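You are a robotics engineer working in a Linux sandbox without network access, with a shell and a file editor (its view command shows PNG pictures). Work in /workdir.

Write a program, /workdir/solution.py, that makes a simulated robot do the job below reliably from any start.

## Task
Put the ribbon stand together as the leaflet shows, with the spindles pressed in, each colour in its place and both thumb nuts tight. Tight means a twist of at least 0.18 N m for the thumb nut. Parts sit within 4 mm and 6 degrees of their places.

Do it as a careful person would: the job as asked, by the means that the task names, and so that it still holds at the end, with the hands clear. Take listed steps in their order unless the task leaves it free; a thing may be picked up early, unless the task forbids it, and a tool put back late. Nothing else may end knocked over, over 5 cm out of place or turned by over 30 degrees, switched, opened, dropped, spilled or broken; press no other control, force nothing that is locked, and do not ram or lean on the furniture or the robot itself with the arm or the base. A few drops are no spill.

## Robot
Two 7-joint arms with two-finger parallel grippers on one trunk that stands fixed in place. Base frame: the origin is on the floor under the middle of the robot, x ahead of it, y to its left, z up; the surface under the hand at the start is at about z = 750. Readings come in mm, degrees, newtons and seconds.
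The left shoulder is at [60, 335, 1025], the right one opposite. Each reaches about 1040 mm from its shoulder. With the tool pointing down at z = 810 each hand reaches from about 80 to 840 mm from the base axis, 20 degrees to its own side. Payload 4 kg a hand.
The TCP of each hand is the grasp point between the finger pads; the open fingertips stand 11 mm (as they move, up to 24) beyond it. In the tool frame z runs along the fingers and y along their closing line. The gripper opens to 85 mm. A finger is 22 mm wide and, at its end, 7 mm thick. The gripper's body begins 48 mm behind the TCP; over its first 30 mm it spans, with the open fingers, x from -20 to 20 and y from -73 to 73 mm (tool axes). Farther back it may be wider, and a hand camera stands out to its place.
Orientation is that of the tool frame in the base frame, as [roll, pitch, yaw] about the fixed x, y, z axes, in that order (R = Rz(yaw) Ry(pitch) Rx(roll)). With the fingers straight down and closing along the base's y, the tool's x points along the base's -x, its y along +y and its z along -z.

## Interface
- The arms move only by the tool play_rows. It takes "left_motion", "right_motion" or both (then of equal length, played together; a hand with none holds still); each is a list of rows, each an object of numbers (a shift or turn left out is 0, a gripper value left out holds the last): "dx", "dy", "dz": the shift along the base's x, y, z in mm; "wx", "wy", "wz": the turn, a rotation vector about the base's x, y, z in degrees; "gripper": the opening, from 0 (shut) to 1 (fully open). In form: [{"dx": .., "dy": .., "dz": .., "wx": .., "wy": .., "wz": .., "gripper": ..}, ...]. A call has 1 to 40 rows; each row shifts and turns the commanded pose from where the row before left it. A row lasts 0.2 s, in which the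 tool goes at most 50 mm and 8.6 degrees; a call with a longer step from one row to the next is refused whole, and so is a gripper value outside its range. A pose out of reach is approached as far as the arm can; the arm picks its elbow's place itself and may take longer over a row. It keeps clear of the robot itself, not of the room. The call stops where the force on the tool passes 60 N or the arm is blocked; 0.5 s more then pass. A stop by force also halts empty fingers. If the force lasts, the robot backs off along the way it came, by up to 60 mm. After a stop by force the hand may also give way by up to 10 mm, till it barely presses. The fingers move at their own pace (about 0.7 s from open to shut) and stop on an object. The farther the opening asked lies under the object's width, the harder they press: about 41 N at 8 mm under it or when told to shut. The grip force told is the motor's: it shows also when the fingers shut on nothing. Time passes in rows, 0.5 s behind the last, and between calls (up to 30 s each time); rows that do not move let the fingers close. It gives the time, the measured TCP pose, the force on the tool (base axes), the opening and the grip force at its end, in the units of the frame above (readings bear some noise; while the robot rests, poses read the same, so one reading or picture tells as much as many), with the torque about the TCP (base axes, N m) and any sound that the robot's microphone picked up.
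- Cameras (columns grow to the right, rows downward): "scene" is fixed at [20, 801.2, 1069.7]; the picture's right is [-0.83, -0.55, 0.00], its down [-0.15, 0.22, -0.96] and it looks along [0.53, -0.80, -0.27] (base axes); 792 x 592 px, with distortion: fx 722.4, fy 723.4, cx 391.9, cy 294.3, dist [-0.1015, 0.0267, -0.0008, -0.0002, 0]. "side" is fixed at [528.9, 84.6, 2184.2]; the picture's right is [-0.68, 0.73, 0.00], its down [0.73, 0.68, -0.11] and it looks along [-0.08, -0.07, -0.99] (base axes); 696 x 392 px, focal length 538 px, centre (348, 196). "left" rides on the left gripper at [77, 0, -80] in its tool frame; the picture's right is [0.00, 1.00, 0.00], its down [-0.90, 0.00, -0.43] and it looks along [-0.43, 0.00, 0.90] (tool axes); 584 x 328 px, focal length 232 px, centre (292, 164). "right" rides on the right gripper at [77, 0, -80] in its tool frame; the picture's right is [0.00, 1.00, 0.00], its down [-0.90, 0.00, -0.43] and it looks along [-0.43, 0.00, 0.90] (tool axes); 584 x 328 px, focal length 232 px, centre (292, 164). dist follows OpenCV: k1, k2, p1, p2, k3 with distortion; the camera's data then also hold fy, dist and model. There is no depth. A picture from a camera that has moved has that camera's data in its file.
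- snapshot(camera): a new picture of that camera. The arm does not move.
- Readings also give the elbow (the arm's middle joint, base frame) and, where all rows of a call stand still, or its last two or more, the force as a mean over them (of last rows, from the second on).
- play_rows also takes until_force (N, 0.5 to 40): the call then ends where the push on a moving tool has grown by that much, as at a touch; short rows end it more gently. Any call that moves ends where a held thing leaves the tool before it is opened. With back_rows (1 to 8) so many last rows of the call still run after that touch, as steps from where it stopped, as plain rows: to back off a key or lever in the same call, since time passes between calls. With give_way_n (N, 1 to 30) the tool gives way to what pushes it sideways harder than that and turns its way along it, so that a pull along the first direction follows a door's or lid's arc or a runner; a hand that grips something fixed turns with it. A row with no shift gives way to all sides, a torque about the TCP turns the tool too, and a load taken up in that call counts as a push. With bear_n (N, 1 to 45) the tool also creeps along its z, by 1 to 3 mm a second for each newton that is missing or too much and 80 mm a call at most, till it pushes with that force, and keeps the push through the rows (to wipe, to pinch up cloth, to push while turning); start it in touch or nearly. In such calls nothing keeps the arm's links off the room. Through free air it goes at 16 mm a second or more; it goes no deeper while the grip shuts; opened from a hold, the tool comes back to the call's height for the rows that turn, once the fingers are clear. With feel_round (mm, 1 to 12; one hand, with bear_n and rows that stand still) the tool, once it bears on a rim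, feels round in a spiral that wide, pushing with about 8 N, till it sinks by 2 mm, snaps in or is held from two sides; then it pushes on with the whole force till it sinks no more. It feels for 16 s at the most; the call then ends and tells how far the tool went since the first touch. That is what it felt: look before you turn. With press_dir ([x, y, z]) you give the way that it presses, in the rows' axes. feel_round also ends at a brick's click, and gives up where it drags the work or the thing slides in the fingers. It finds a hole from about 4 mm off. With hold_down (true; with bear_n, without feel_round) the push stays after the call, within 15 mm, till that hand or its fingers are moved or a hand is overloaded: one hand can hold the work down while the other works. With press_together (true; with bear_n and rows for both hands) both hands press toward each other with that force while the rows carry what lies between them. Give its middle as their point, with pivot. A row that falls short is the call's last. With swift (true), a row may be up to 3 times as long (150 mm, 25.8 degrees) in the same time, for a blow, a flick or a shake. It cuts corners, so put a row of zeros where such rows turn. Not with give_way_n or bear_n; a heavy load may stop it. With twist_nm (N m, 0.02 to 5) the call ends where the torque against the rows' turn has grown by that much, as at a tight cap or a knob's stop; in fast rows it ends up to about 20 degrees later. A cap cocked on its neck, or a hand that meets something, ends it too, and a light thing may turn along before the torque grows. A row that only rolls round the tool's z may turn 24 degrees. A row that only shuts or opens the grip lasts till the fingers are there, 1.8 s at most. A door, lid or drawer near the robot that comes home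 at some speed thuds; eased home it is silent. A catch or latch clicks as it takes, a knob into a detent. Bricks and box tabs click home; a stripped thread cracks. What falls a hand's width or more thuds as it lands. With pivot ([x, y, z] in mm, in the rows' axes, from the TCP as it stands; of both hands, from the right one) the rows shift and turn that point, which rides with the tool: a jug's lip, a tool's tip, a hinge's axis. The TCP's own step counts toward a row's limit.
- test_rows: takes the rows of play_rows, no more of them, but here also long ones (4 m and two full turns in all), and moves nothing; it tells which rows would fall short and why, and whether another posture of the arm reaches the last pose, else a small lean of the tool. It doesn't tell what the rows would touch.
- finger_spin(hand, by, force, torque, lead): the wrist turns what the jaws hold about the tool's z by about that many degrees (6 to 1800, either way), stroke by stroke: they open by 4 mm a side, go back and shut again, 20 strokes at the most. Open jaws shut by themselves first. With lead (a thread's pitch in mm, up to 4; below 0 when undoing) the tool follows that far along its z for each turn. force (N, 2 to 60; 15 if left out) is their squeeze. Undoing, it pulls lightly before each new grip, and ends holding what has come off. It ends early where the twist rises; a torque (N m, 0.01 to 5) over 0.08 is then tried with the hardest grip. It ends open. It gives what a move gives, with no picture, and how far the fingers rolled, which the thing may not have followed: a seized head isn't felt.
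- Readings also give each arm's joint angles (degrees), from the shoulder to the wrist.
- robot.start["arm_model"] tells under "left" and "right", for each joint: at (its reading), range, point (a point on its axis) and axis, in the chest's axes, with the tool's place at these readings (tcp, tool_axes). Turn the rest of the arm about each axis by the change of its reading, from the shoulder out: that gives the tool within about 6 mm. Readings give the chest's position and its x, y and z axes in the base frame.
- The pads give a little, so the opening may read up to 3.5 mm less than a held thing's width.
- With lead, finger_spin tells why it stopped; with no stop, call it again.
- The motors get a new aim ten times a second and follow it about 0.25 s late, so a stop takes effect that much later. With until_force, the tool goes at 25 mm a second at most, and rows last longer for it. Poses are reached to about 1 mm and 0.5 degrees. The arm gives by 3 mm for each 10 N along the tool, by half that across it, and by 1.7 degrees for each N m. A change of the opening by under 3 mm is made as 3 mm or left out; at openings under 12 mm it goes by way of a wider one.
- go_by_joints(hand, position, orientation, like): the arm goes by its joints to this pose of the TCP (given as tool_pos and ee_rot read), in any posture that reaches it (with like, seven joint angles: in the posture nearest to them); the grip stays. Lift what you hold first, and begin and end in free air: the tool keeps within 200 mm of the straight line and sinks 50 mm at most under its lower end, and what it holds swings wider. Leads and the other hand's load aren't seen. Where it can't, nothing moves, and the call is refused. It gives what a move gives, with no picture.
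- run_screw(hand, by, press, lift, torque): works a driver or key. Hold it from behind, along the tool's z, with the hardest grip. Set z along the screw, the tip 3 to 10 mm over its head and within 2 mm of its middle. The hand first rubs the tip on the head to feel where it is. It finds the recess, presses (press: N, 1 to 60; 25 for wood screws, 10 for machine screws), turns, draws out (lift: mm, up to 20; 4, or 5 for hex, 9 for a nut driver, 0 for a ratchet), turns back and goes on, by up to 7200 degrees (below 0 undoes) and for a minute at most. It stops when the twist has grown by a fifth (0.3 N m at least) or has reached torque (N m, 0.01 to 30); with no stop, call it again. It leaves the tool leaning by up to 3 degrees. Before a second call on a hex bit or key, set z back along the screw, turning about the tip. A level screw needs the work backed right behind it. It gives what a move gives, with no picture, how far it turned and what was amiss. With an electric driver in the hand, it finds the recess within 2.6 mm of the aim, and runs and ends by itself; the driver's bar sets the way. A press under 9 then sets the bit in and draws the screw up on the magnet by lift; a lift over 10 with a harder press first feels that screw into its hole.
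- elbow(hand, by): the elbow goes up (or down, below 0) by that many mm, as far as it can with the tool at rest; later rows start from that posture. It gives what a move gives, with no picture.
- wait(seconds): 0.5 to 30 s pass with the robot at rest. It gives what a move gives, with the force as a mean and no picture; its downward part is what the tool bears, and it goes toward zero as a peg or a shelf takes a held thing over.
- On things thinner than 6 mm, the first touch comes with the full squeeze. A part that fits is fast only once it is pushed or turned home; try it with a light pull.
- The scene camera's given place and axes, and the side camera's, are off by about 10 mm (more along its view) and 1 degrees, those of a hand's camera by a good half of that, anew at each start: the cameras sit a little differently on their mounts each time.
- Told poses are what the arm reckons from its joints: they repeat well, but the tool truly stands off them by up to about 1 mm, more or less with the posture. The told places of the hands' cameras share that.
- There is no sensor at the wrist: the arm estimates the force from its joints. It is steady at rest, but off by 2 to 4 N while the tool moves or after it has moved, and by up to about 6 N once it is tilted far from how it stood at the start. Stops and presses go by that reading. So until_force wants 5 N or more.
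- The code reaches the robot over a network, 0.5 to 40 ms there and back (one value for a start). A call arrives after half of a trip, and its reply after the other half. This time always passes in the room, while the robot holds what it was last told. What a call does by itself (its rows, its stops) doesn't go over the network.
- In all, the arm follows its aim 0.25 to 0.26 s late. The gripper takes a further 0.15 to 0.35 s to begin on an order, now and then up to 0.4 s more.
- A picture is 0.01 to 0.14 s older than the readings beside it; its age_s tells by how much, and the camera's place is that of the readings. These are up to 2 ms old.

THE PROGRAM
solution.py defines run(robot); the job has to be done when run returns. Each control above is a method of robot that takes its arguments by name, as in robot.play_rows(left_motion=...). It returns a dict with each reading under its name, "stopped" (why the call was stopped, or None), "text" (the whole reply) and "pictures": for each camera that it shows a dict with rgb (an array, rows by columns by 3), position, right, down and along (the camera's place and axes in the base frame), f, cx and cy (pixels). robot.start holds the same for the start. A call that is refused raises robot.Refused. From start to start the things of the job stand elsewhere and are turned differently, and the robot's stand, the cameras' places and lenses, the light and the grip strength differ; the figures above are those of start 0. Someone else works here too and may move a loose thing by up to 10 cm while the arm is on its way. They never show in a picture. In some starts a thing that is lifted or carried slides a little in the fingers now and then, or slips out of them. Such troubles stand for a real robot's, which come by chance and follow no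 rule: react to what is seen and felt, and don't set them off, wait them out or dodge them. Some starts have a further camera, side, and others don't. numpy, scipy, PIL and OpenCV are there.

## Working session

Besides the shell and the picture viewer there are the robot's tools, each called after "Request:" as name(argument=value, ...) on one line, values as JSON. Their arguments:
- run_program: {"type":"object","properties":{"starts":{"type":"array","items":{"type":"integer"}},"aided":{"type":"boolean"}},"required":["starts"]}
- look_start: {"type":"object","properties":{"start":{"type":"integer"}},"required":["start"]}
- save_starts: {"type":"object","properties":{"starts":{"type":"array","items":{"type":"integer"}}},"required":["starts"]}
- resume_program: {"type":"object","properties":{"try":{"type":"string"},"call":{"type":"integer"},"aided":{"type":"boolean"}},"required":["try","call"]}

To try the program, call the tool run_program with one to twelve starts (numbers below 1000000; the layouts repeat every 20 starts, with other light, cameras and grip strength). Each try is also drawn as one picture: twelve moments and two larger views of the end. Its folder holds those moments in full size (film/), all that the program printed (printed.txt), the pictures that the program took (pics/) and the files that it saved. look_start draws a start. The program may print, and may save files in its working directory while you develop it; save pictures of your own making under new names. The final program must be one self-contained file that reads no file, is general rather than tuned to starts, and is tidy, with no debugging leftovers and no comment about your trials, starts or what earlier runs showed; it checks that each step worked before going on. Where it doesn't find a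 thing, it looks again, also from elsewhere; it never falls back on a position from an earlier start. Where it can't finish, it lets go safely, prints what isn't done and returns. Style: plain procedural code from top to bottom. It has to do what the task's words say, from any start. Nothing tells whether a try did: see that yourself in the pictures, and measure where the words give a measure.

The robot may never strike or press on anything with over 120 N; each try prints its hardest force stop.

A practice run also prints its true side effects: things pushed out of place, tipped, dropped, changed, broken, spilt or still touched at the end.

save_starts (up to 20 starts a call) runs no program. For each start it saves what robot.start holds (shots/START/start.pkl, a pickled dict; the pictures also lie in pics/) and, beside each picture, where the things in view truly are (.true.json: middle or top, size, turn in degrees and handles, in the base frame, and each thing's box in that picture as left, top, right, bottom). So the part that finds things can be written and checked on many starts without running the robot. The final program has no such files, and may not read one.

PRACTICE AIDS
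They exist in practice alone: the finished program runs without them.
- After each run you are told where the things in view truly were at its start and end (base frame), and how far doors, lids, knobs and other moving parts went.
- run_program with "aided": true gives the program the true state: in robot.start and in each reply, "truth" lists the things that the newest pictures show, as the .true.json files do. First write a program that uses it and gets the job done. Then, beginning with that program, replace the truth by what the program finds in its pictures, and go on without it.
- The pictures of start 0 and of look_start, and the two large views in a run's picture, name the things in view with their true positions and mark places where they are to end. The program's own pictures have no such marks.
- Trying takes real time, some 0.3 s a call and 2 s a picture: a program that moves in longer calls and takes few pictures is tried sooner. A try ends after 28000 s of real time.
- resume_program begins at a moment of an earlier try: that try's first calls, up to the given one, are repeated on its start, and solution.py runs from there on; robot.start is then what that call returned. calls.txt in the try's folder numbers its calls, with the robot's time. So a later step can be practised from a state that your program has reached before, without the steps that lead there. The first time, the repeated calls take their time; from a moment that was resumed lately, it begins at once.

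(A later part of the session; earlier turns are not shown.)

```bash
cd /workdir && grep -n "PLAN nut 1" runs/014_start51/log.txt; n=$(grep -n "PLAN nut 1" runs/014_start51/log.txt | head -1 | cut -d: -f1); sed -n "$((n+20)),$((n+52))p" runs/014_start51/log.txt | cut -c1-200; echo ...; sed -n "$((n+140)),$((n+165))p" runs/014_start51/log.txt | cut -c1-200
```

```text
451:  476.8 PLAN nut 1 {'hand': 'left', 'offset': 0, 'lean': 24, 'take': array([628.8, 243.1, 782.7, -25.4,  24. ,   0. ]), 'leave': array([804.5,   4.4, 912.1, -23.9,  24. ,   0. ]), 'drop': np.float64(0.0), 'cost': np.float64(5.582589414080273)}
884: 1293.3 PLAN nut 1 {'hand': 'left', 'offset': 0, 'lean': 34, 'take': array([874. , 160.7, 782.3, -12.1,  34. ,   0. ]), 'leave': array([801.2,  -0.8, 911.3, -16.3,  34. ,   0. ]), 'drop': np.float64(0.0), 'cost': np.float64(5.701000137245684)}
900: 1311.0 PLAN nut 1 None
  497.7  inhand nut 1 True shift [0.6 0.  0.1] tilt 2.3 q0.00 n0 
  497.7  stand True [677.9  14.3 749.4] -87.38 q0.79 n147 vs truth [-0.1  1.3 -0.1] tilt 0
  499.2   move l [803.5   5.6 919.  -23.9  23.2  -0.1] err [ 0.2 -0.2 -0.2 -0.1  0.1 -0.1] F [0.9, -0.7, 1.6] o 26.0 el [23 63 -1 29  0 64  1]  
  500.3   move l [803.5   5.6 910.5 -23.9  23.2  -0.1] err [ 1.1 -0.6  0.8 -0.2  0.3 -0. ] F [3.9, -1.4, 3.7] o 26.0 el [23 63 -1 31  0 63  1] 7 
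  501.7   fingers l 34 -> 34.0 Tz -0.06 
  502.6   move l [803.9   5.4 929.  -24.   23.3  -0.1] err [-0.1  0.4 -0.3 -0.2 -0.1  0.4] F [1.2, -1.5, 2.4] o 34.0 el [23 63  0 27  0 66  1]  
  502.6 PLACE nut 1 placed 
  503.9   move l [759.1  25.2 944.  -24.1  23.3   0. ] err [-0.8  0.4 -0.3 -0.  -0.3 -0. ] F [0.4, -0.7, 2.1] o 85.2 el [23 52 -1 48  1 57  0]  
  503.9   look 77 l look_round
  503.9  stand True [678.5  13.7 750.4] -87.07 q0.70 n497 vs truth [0.5 0.7 0.9] tilt 0
  503.9 SEATED nut 1 True q0.66 n39 
  506.2   move l [801.7  -0.3 946.7  16.1  34.    0. ] err [ 0.4 -0.5  0.1  0.4 -0.1 -0.2] F [-0.6, -1.3, 1.5] o 42.0 el [ 38  63  22  29   6  65 -50]  
  506.2   look 78 l tighten
  506.2  stand True [678.3  13.8 749.9] -87.11 q0.74 n217 vs truth [0.3 0.8 0.4] tilt 0
  507.3   move l [801.5  -0.3 926.2  16.1  34.    0. ] err [ 0.  -0.2  0.2  0.4 -0.1 -0.2] F [1.1, -1.8, 1.1] o 42.0 el [ 38  64  22  33   6  62 -51]  
  508.8   move l [801.5  -0.3 911.2  16.1  34.    0. ] err [ 0.  -0.4 -0.5 -0.1 -0.1 -0.2] F [0.3, -1.1, 2.1] o 42.0 el [ 39  64  22  35   6  59 -51] 8 
  509.5   move l [801.5  -0.3 911.2  16.1  34.    0. ] err [ 0.  -0.4 -0.3 -0.1 -0.1 -0.2] F [0.3, -1.1, 2.0] o 42.0 el [ 39  64  22  35   6  59 -51]  
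  511.3   fingers l 0 -> 25.2 Tz -0.02 
  514.2   move l [806.7  11.4 911.2 -63.9  34.    0. ] err [-0.2 -0.2 -0.2 -0.   0.3  0. ] F [2.9, -3.4, 0.7] o 25.2 el [  6  66 -31  33   3  60  49]  
  515.3   fingers l 36 -> 36.5 Tz -0.05 
  518.2   move l [801.5  -0.3 911.   16.1  34.    0. ] err [ 0.2  0.7  0.8  0.2 -0.2 -0.1] F [-0.6, -1.1, 1.5] o 36.5 el [ 39  64  22  35   6  60 -51]  
  519.3   fingers l 0 -> 26.0 Tz 0.02 
  522.2   move l [806.7  11.4 911.  -63.9  34.    0. ] err [-0.2 -0.7  0.3 -0.1  0.3  0.4] F [4.0, -3.6, 1.0] o 26.0 el [  6  66 -31  34   3  59  49]  
  523.4   fingers l 36 -> 36.0 Tz -0.08 
  526.2   move l [801.5  -0.3 910.8  16.1  34.    0. ] err [ 0.4 -0.1  0.6 -0.1 -0.3  0.2] F [0.1, -0.6, 1.1] o 36.0 el [ 39  64  22  34   6  60 -51]  
  527.5   fingers l 0 -> 26.0 Tz 0.05 
  530.5   move l [806.7  11.4 910.8 -63.9  34.    0. ] err [ 0.1 -0.6 -0.6 -0.2  0.2  0. ] F [3.6, -3.8, 0.4] o 26.0 el [  6  67 -31  33   3  60  50]  
  531.6   fingers l 36 -> 36.0 Tz -0.17 
  534.6   move l [801.5  -0.3 910.5  16.1  34.    0. ] err [ 0.   0.1  0.6 -0.  -0.1 -0.1] F [0.0, -1.4, 1.3] o 36.0 el [ 39  64  22  35   6  59 -51]  
  535.7   fingers l 0 -> 25.2 Tz -0.05 
  538.6   move l [806.7  11.4 910.5 -63.9  34.    0. ] err [-0.2  0.   0.1  0.1  0.1 -0. ] F [2.6, -4.2, 0.6] o 25.2 el [  6  67 -31  33   3  60  49]  
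  539.7   fingers l 36 -> 36.5 Tz -0.17 
  542.8   move l [801.5  -0.3 910.3  16.1  34.    0. ] err [ 0.2  0.5  0.3 -0.  -0.1  0.2] F [-0.1, -1.0, 0.9] o 36.5 el [ 39  64  22  34   6  60 -51]  
...
  723.6   move l [801.5  -0.3 905.4  16.1  34.    0. ] err [ 0.8 -0.6  0.2  0.2 -0.2 -0.2] F [-0.2, -0.7, 1.1] o 36.0 el [ 39  64  22  35   6  59 -51]  
  725.0   fingers l 0 -> 25.5 Tz 0.08 
  727.9   move l [806.7  11.4 905.4 -63.9  34.    0. ] err [-0.2  0.2 -0.4 -0.2  0.   0.4] F [1.4, 1.9, 1.1] o 25.2 el [  6  67 -30  34   3  59  49]  
  729.0   fingers l 36 -> 36.5 Tz -0.14 
  732.0   move l [801.5  -0.3 905.2  16.1  34.    0. ] err [-0.2 -0.9 -0.1  0.3  0.1 -0.2] F [0.6, -1.3, 1.2] o 36.5 el [ 39  64  23  36   6  58 -52]  
  733.3   fingers l 0 -> 25.5 Tz 0.09 
  736.2   move l [806.7  11.4 905.2 -63.9  34.    0. ] err [-0.1  0.6 -0.1  0.1 -0.1 -0. ] F [0.1, 1.5, 0.9] o 25.2 el [  6  67 -30  33   3  60  49]  
  737.3   fingers l 36 -> 36.5 Tz -0.09 
  740.2   move l [801.5  -0.3 905.2  16.1  34.    0. ] err [ 0.   0.   0.3 -0.1  0.   0. ] F [-0.6, -1.0, 1.2] o 36.5 el [ 39  64  23  36   6  59 -51]  
  741.3   fingers l 0 -> 25.5 Tz 0.04 
  744.3   move l [806.7  11.4 905.2 -63.9  34.    0. ] err [ 0.1  0.1 -0.  -0.1  0.3  0. ] F [1.9, 0.5, 2.2] o 25.2 el [  6  67 -30  34   2  59  50]  
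  745.4   fingers l 36 -> 36.5 Tz -0.28 
  748.3   move l [801.5  -0.3 905.2  16.1  34.    0. ] err [-0.2 -1.3  0.2  0.2  0.  -0. ] F [0.6, -0.5, 1.3] o 36.5 el [ 39  64  23  35   6  59 -52]  
  749.8   fingers l 0 -> 25.5 Tz 0.06 
  752.8   move l [806.7  11.4 905.2 -63.9  34.    0. ] err [-0.1  0.5 -0.6 -0.  -0.2  0.1] F [1.3, -0.2, 0.4] o 25.2 el [  7  67 -30  33   2  60  50]  
  754.1   fingers l 36 -> 36.5 Tz -0.08 
  757.2   move l [801.5  -0.3 905.2  16.1  34.    0. ] err [ 0.5 -0.7  0.2 -0.2 -0.1  0.1] F [-0.5, -1.2, 2.5] o 36.5 el [ 39  64  23  35   5  59 -51]  
  758.3   fingers l 0 -> 25.5 Tz -0.05 
  761.2   move l [806.7  11.4 905.2 -63.9  34.    0. ] err [ 0.   0.4 -0.5 -0.   0.1  0.1] F [1.6, 1.5, 1.7] o 25.2 el [  6  67 -30  34   2  59  50]  
  762.3   fingers l 36 -> 36.5 Tz -0.16 
  765.4   move l [801.5  -0.3 905.2  16.1  34.    0. ] err [-0.1 -0.3 -0.   0.2  0.  -0.3] F [0.3, -1.4, 2.2] o 36.5 el [ 39  64  23  36   5  59 -51]  
  766.5   fingers l 0 -> 25.5 Tz 0.17 
  769.4   move l [806.7  11.4 905.2 -63.9  34.    0. ] err [-0.1  0.7  0.2 -0.   0.2  0.1] F [2.6, 0.1, 1.2] o 25.5 el [  6  67 -30  34   2  59  50]  
  770.3   fingers l 36 -> 36.5 Tz -0.07 
  773.2   move l [801.5  -0.3 905.2  16.1  34.    0. ] err [-0.3 -0.5  0.3 -0.1 -0.1  0. ] F [-0.3, -1.3, 1.8] o 36.5 el [ 39  64  23  36   5  59 -51]  
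  774.3   fingers l 0 -> 25.5 Tz 0.12 
```

```bash
cd /workdir && cut -c1-210 runs/009_start0/printed.txt | sed -n '60,149p' | sed -E 's/\[-?1[78][0-9]\.[0-9], /[/' | cut -c1-190 | awk 'NR%1==0' | head -70; grep -n "twist_nm" runs/009_start0/solution.py runs/008_start0/solution.py
```

```text
308.6 stroke 5 -95 [533.0, -124.5, 908.8] [-29.9, -95.1] F [1.7, -3.2, -1.3] T [-0.23, -0.2, 0.06] o 25.9 40.9  
309.8 grip 33 [532.5, -123.6, 908.6] [-30.0, -95.2] F [0.5, -1.1, -0.6] T [-0.03, -0.11, -0.04] o 32.8 0.1  
312.9 stroke -95 5 [524.6, -131.3, 909.3] [-29.9, 5.0] F [-0.4, 0.1, 0.7] T [-0.14, -0.02, 0.2] o 32.8 0.0  
314.0 grip 0 [524.8, -132.4, 909.1] [-30.0, 4.9] F [0.6, -2.2, -0.7] T [-0.16, -0.07, 0.19] o 25.6 40.8  
316.9 stroke 5 -95 [532.7, -124.7, 909.0] [-29.9, -94.9] F [1.2, -4.0, -1.4] T [-0.09, -0.05, 0.14] o 25.6 40.6  
318.1 grip 33 [532.9, -123.4, 909.0] [-29.9, -94.9] F [-1.1, 0.1, -0.4] T [-0.09, -0.18, 0.21] o 33.7 0.1  
321.1 stroke -95 5 [524.7, -132.5, 909.3] [-30.1, 5.0] F [-0.1, -0.8, -1.2] T [0.07, -0.01, 0.13] o 33.7 0.0  
322.3 grip 0 [524.4, -132.6, 909.3] [-30.1, 4.9] F [-1.0, -2.7, 0.8] T [0.01, -0.1, -0.05] o 25.2 40.9  
325.2 stroke 5 -95 [532.9, -124.5, 909.0] [-30.0, -94.8] F [1.8, -2.3, -0.1] T [-0.54, -0.06, 0.18] o 25.2 40.4  
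326.3 grip 33 [532.0, -123.5, 909.0] [-30.0, -94.8] F [-1.3, 1.2, -1.0] T [-0.49, -0.26, 0.17] o 33.1 0.1  
329.4 stroke -95 5 [524.0, -131.7, 909.0] [-30.0, 5.1] F [-1.0, 0.5, -1.5] T [-0.15, -0.07, 0.12] o 33.1 0.0  
330.7 grip 0 [523.9, -132.7, 909.2] [-30.0, 5.1] F [0.3, -2.5, -1.2] T [-0.2, 0.13, 0.16] o 25.9 39.8  
333.6 stroke 5 -95 [533.0, -124.5, 909.0] [-29.9, -95.0] F [1.1, -3.7, -1.1] T [-0.13, -0.11, -0.04] o 25.9 41.2  
334.8 grip 33 [532.6, -123.7, 908.9] [-29.9, -95.0] F [0.6, 0.9, -1.1] T [-0.35, 0.03, 0.05] o 32.8 0.0  
337.9 stroke -95 5 [524.5, -132.4, 909.5] [-29.8, 4.9] F [-0.8, -0.2, -0.9] T [-0.06, -0.07, 0.0] o 32.8 0.1  
339.0 grip 0 [524.5, -132.6, 908.5] [-29.8, 4.9] F [1.0, -1.1, -0.1] T [-0.29, 0.08, -0.09] o 25.6 40.5  
342.3 stroke 5 -95 [532.7, -124.5, 908.3] [-30.2, -94.9] F [1.3, -3.6, -1.3] T [-0.39, -0.19, -0.1] o 25.6 40.6  
343.4 grip 33 [533.2, -123.1, 909.3] [-30.2, -94.9] F [-0.7, 0.1, -0.3] T [-0.38, -0.29, -0.09] o 32.4 0.1  
347.1 stroke -95 5 [524.4, -131.9, 908.3] [-30.1, 4.9] F [0.1, 0.4, -1.1] T [-0.24, 0.08, -0.01] o 32.4 0.1  
348.2 grip 0 [524.6, -132.6, 908.3] [-30.1, 4.8] F [-0.1, -2.2, -1.7] T [-0.08, -0.11, 0.02] o 25.2 40.8  
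351.6 stroke 5 -95 [532.6, -124.9, 908.0] [-30.2, -94.9] F [1.0, -3.3, 0.4] T [-0.21, -0.11, 0.22] o 25.2 40.9  
353.0 grip 33 [532.9, -123.3, 908.2] [-30.2, -94.9] F [0.4, 0.3, -1.8] T [-0.25, -0.06, 0.03] o 33.1 0.2  
355.9 stroke -95 5 [524.8, -132.0, 909.2] [-30.1, 5.1] F [-0.6, -0.8, 0.0] T [0.04, 0.0, 0.21] o 33.1 0.1  
357.2 grip 0 [524.4, -132.5, 907.6] [-30.1, 5.0] F [-1.0, -2.1, -0.6] T [-0.24, -0.22, 0.12] o 25.9 41.3  
360.2 stroke 5 -95 [532.4, -125.0, 907.3] [-30.0, -94.9] F [1.3, -2.5, -0.5] T [-0.5, -0.09, 0.07] o 25.9 41.4  
361.3 grip 33 [532.6, -123.5, 908.4] [-30.0, -94.9] F [0.8, -1.5, -0.9] T [-0.17, -0.1, 0.0] o 32.8 0.1  
364.2 stroke -95 5 [525.2, -131.4, 908.4] [-30.0, 4.9] F [-0.6, -0.8, -1.9] T [0.12, -0.16, 0.13] o 32.8 0.0  
365.5 grip 0 [524.9, -132.6, 908.5] [-30.1, 5.0] F [-0.7, -3.7, -2.1] T [0.23, -0.3, 0.21] o 25.6 40.8  
368.6 stroke 5 -95 [532.5, -125.3, 908.4] [-30.2, -95.0] F [-0.1, -5.9, -1.5] T [-0.02, -0.08, -0.05] o 25.6 40.7  
370.4 grip 33 [532.4, -124.6, 908.3] [-29.9, -95.2] F [-0.7, 0.8, -1.2] T [-0.22, -0.04, 0.2] o 32.8 0.1  
374.1 stroke -95 5 [525.6, -131.7, 907.7] [-30.1, 5.1] F [-0.9, -0.4, -0.1] T [-0.09, -0.01, 0.07] o 32.8 0.2  
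375.4 grip 0 [525.2, -132.5, 907.9] [-30.1, 5.1] F [0.3, -2.9, 0.5] T [-0.01, 0.05, 0.09] o 25.2 40.6  
378.4 stroke 5 -95 [532.2, -125.8, 907.5] [-30.2, -94.7] F [-0.5, -3.1, -0.1] T [-0.34, -0.12, 0.01] o 25.2 40.7  
380.2 grip 33 [532.4, -124.4, 907.8] [-30.2, -94.7] F [0.7, 1.5, -0.8] T [-0.37, -0.1, -0.15] o 33.1 0.1  
383.2 stroke -95 5 [524.3, -132.9, 909.2] [-29.9, 4.9] F [-0.3, 0.8, 1.4] T [-0.25, 0.04, 0.03] o 33.1 0.1  
384.3 grip 0 [523.9, -132.5, 909.1] [-29.8, 4.9] F [-2.6, -0.2, -1.7] T [-0.12, -0.29, 0.08] o 25.9 40.7  
387.3 stroke 5 -95 [532.2, -124.6, 909.0] [-29.8, -94.9] F [-1.5, -2.3, -1.3] T [0.05, -0.09, -0.01] o 25.9 40.6  
388.4 grip 33 [533.2, -124.1, 908.9] [-29.8, -94.9] F [0.3, -0.8, -1.3] T [0.06, -0.03, -0.02] o 32.8 0.1  
391.3 stroke -95 5 [524.6, -132.2, 909.4] [-29.9, 5.3] F [-0.7, -0.1, -0.2] T [0.09, -0.17, 0.09] o 32.8 0.0  
393.2 grip 0 [524.5, -132.6, 908.1] [-29.9, 4.8] F [-0.3, -4.3, -0.1] T [0.15, -0.13, 0.15] o 25.9 41.3  
396.1 stroke 5 -95 [532.0, -124.9, 907.8] [-30.1, -95.2] F [-0.4, -5.6, -0.5] T [0.06, -0.03, 0.11] o 25.6 40.5  
397.7 grip 33 [532.0, -124.8, 907.8] [-30.0, -95.1] F [0.6, -1.0, -1.3] T [0.0, 0.09, 0.02] o 32.8 0.1  
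400.7 stroke -95 5 [524.9, -131.9, 908.5] [-30.2, 5.2] F [-0.1, -0.4, -1.6] T [0.02, -0.15, 0.2] o 32.8 0.1  
401.8 grip 0 [525.3, -132.4, 908.9] [-30.3, 5.2] F [1.3, -2.2, -1.4] T [-0.03, -0.22, 0.11] o 25.2 40.9  
404.7 stroke 5 -95 [531.6, -126.0, 908.7] [-30.2, -94.8] F [-0.6, -5.1, -1.2] T [-0.33, -0.33, -0.02] o 25.2 40.6  
406.1 grip 33 [531.6, -126.0, 908.6] [-30.1, -94.7] F [-1.6, -0.5, -1.3] T [-0.31, -0.27, -0.04] o 33.1 0.0  
409.0 stroke -95 5 [524.7, -131.8, 909.7] [-30.1, 4.9] F [0.5, 0.8, 0.0] T [-0.13, -0.06, 0.07] o 33.1 0.0  
410.1 grip 0 [524.3, -132.5, 908.7] [-30.1, 5.0] F [-1.2, -2.8, -1.3] T [-0.03, -0.37, 0.08] o 25.9 40.9  
413.1 stroke 5 -95 [531.8, -125.3, 908.3] [-30.0, -94.9] F [-0.5, -5.9, -0.7] T [-0.08, -0.14, -0.1] o 25.6 41.2  
414.6 grip 33 [531.9, -125.2, 908.2] [-29.9, -94.8] F [-0.3, -0.8, -0.1] T [-0.1, -0.17, -0.08] o 32.8 0.1  
418.3 stroke -95 5 [524.5, -131.9, 908.1] [-29.9, 4.9] F [0.8, -0.8, 0.2] T [0.01, 0.17, 0.13] o 32.8 0.1  
419.4 grip 0 [524.6, -132.4, 908.1] [-29.9, 4.9] F [-0.4, -1.6, 0.9] T [-0.01, 0.0, 0.13] o 25.9 40.8  
422.3 stroke 5 -95 [531.5, -125.6, 907.7] [-30.1, -95.2] F [-1.1, -4.5, -0.2] T [0.06, -0.24, 0.02] o 25.9 40.7  
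423.8 grip 33 [532.6, -123.9, 907.8] [-30.1, -95.3] F [0.5, -0.8, -1.8] T [0.02, -0.06, -0.1] o 32.8 0.1  
426.8 stroke -95 5 [524.6, -132.1, 907.8] [-30.0, 5.1] F [-1.6, -0.2, 0.1] T [0.15, -0.17, 0.16] o 32.8 0.0  
428.0 grip 0 [524.5, -132.3, 908.0] [-29.7, 4.9] F [-1.9, -0.5, 0.7] T [0.04, -0.19, 0.02] o 25.2 40.3  
430.9 stroke 5 -95 [531.4, -125.5, 908.0] [-29.8, -95.1] F [-0.5, -4.5, -0.9] T [0.04, 0.05, 0.03] o 25.2 40.3  
432.0 grip 33 [532.4, -123.5, 908.0] [-29.8, -95.1] F [-1.3, -0.8, -2.0] T [-0.1, -0.14, 0.18] o 33.1 0.1  
434.9 stroke -95 5 [524.9, -132.7, 908.8] [-29.9, 5.3] F [-0.3, 0.3, 0.1] T [-0.17, -0.08, 0.26] o 33.1 0.0  
436.1 grip 0 [525.0, -132.4, 908.2] [-29.8, 5.2] F [-1.3, -0.3, 1.2] T [-0.26, -0.05, 0.13] o 25.9 40.8  
439.0 stroke 5 -95 [531.3, -125.9, 907.6] [-30.0, -95.3] F [-1.4, -3.7, -0.6] T [-0.13, -0.2, 0.22] o 25.6 40.8  
440.1 grip 33 [532.4, -124.1, 908.0] [-30.0, -95.3] F [-0.6, 0.0, -2.2] T [-0.39, -0.18, 0.07] o 32.8 0.0  
443.2 stroke -95 5 [524.1, -132.3, 908.2] [-30.1, 5.4] F [-0.7, 0.8, 0.5] T [-0.04, -0.06, -0.02] o 32.8 0.0  
444.5 grip 0 [524.0, -132.4, 908.3] [-30.1, 5.3] F [0.2, -0.4, 0.6] T [0.05, 0.06, 0.07] o 25.9 40.9  
447.4 stroke 5 -95 [531.5, -125.3, 907.7] [-29.9, -95.4] F [-3.4, -2.4, -3.6] T [-0.32, -0.15, 0.1] o 25.9 40.6  
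448.6 grip 33 [532.5, -123.4, 907.8] [-29.9, -94.9] F [-0.4, 0.6, -0.9] T [-0.16, -0.14, 0.11] o 32.8 0.0  
451.5 stroke -95 5 [524.8, -132.4, 908.7] [-30.2, 5.5] F [-0.5, 0.7, -1.8] T [-0.13, -0.13, 0.1] o 32.8 0.0  
452.6 grip 0 [524.8, -132.3, 907.6] [-30.2, 4.9] F [-0.5, -0.9, -0.1] T [-0.03, -0.05, 0.21] o 25.2 40.5  
455.6 stroke 5 -95 [531.3, -126.0, 907.3] [-30.1, -95.0] F [-0.8, -4.7, -1.5] T [-0.09, -0.2, 0.02] o 25.2 40.9  
457.2 grip 33 [532.9, -123.8, 908.3] [-30.1, -95.0] F [-0.3, -1.0, -1.3] T [-0.02, -0.07, -0.05] o 33.1 0.1  
runs/009_start0/solution.py:51:        r=stroke(h,c,0,0,y,-150,(-150-y)/360,step=22,twist_nm=.3)
runs/009_start0/solution.py:73:        r=stroke(h,c,e,lean,y,-95,(-95-y)/360,twist_nm=.45)
```

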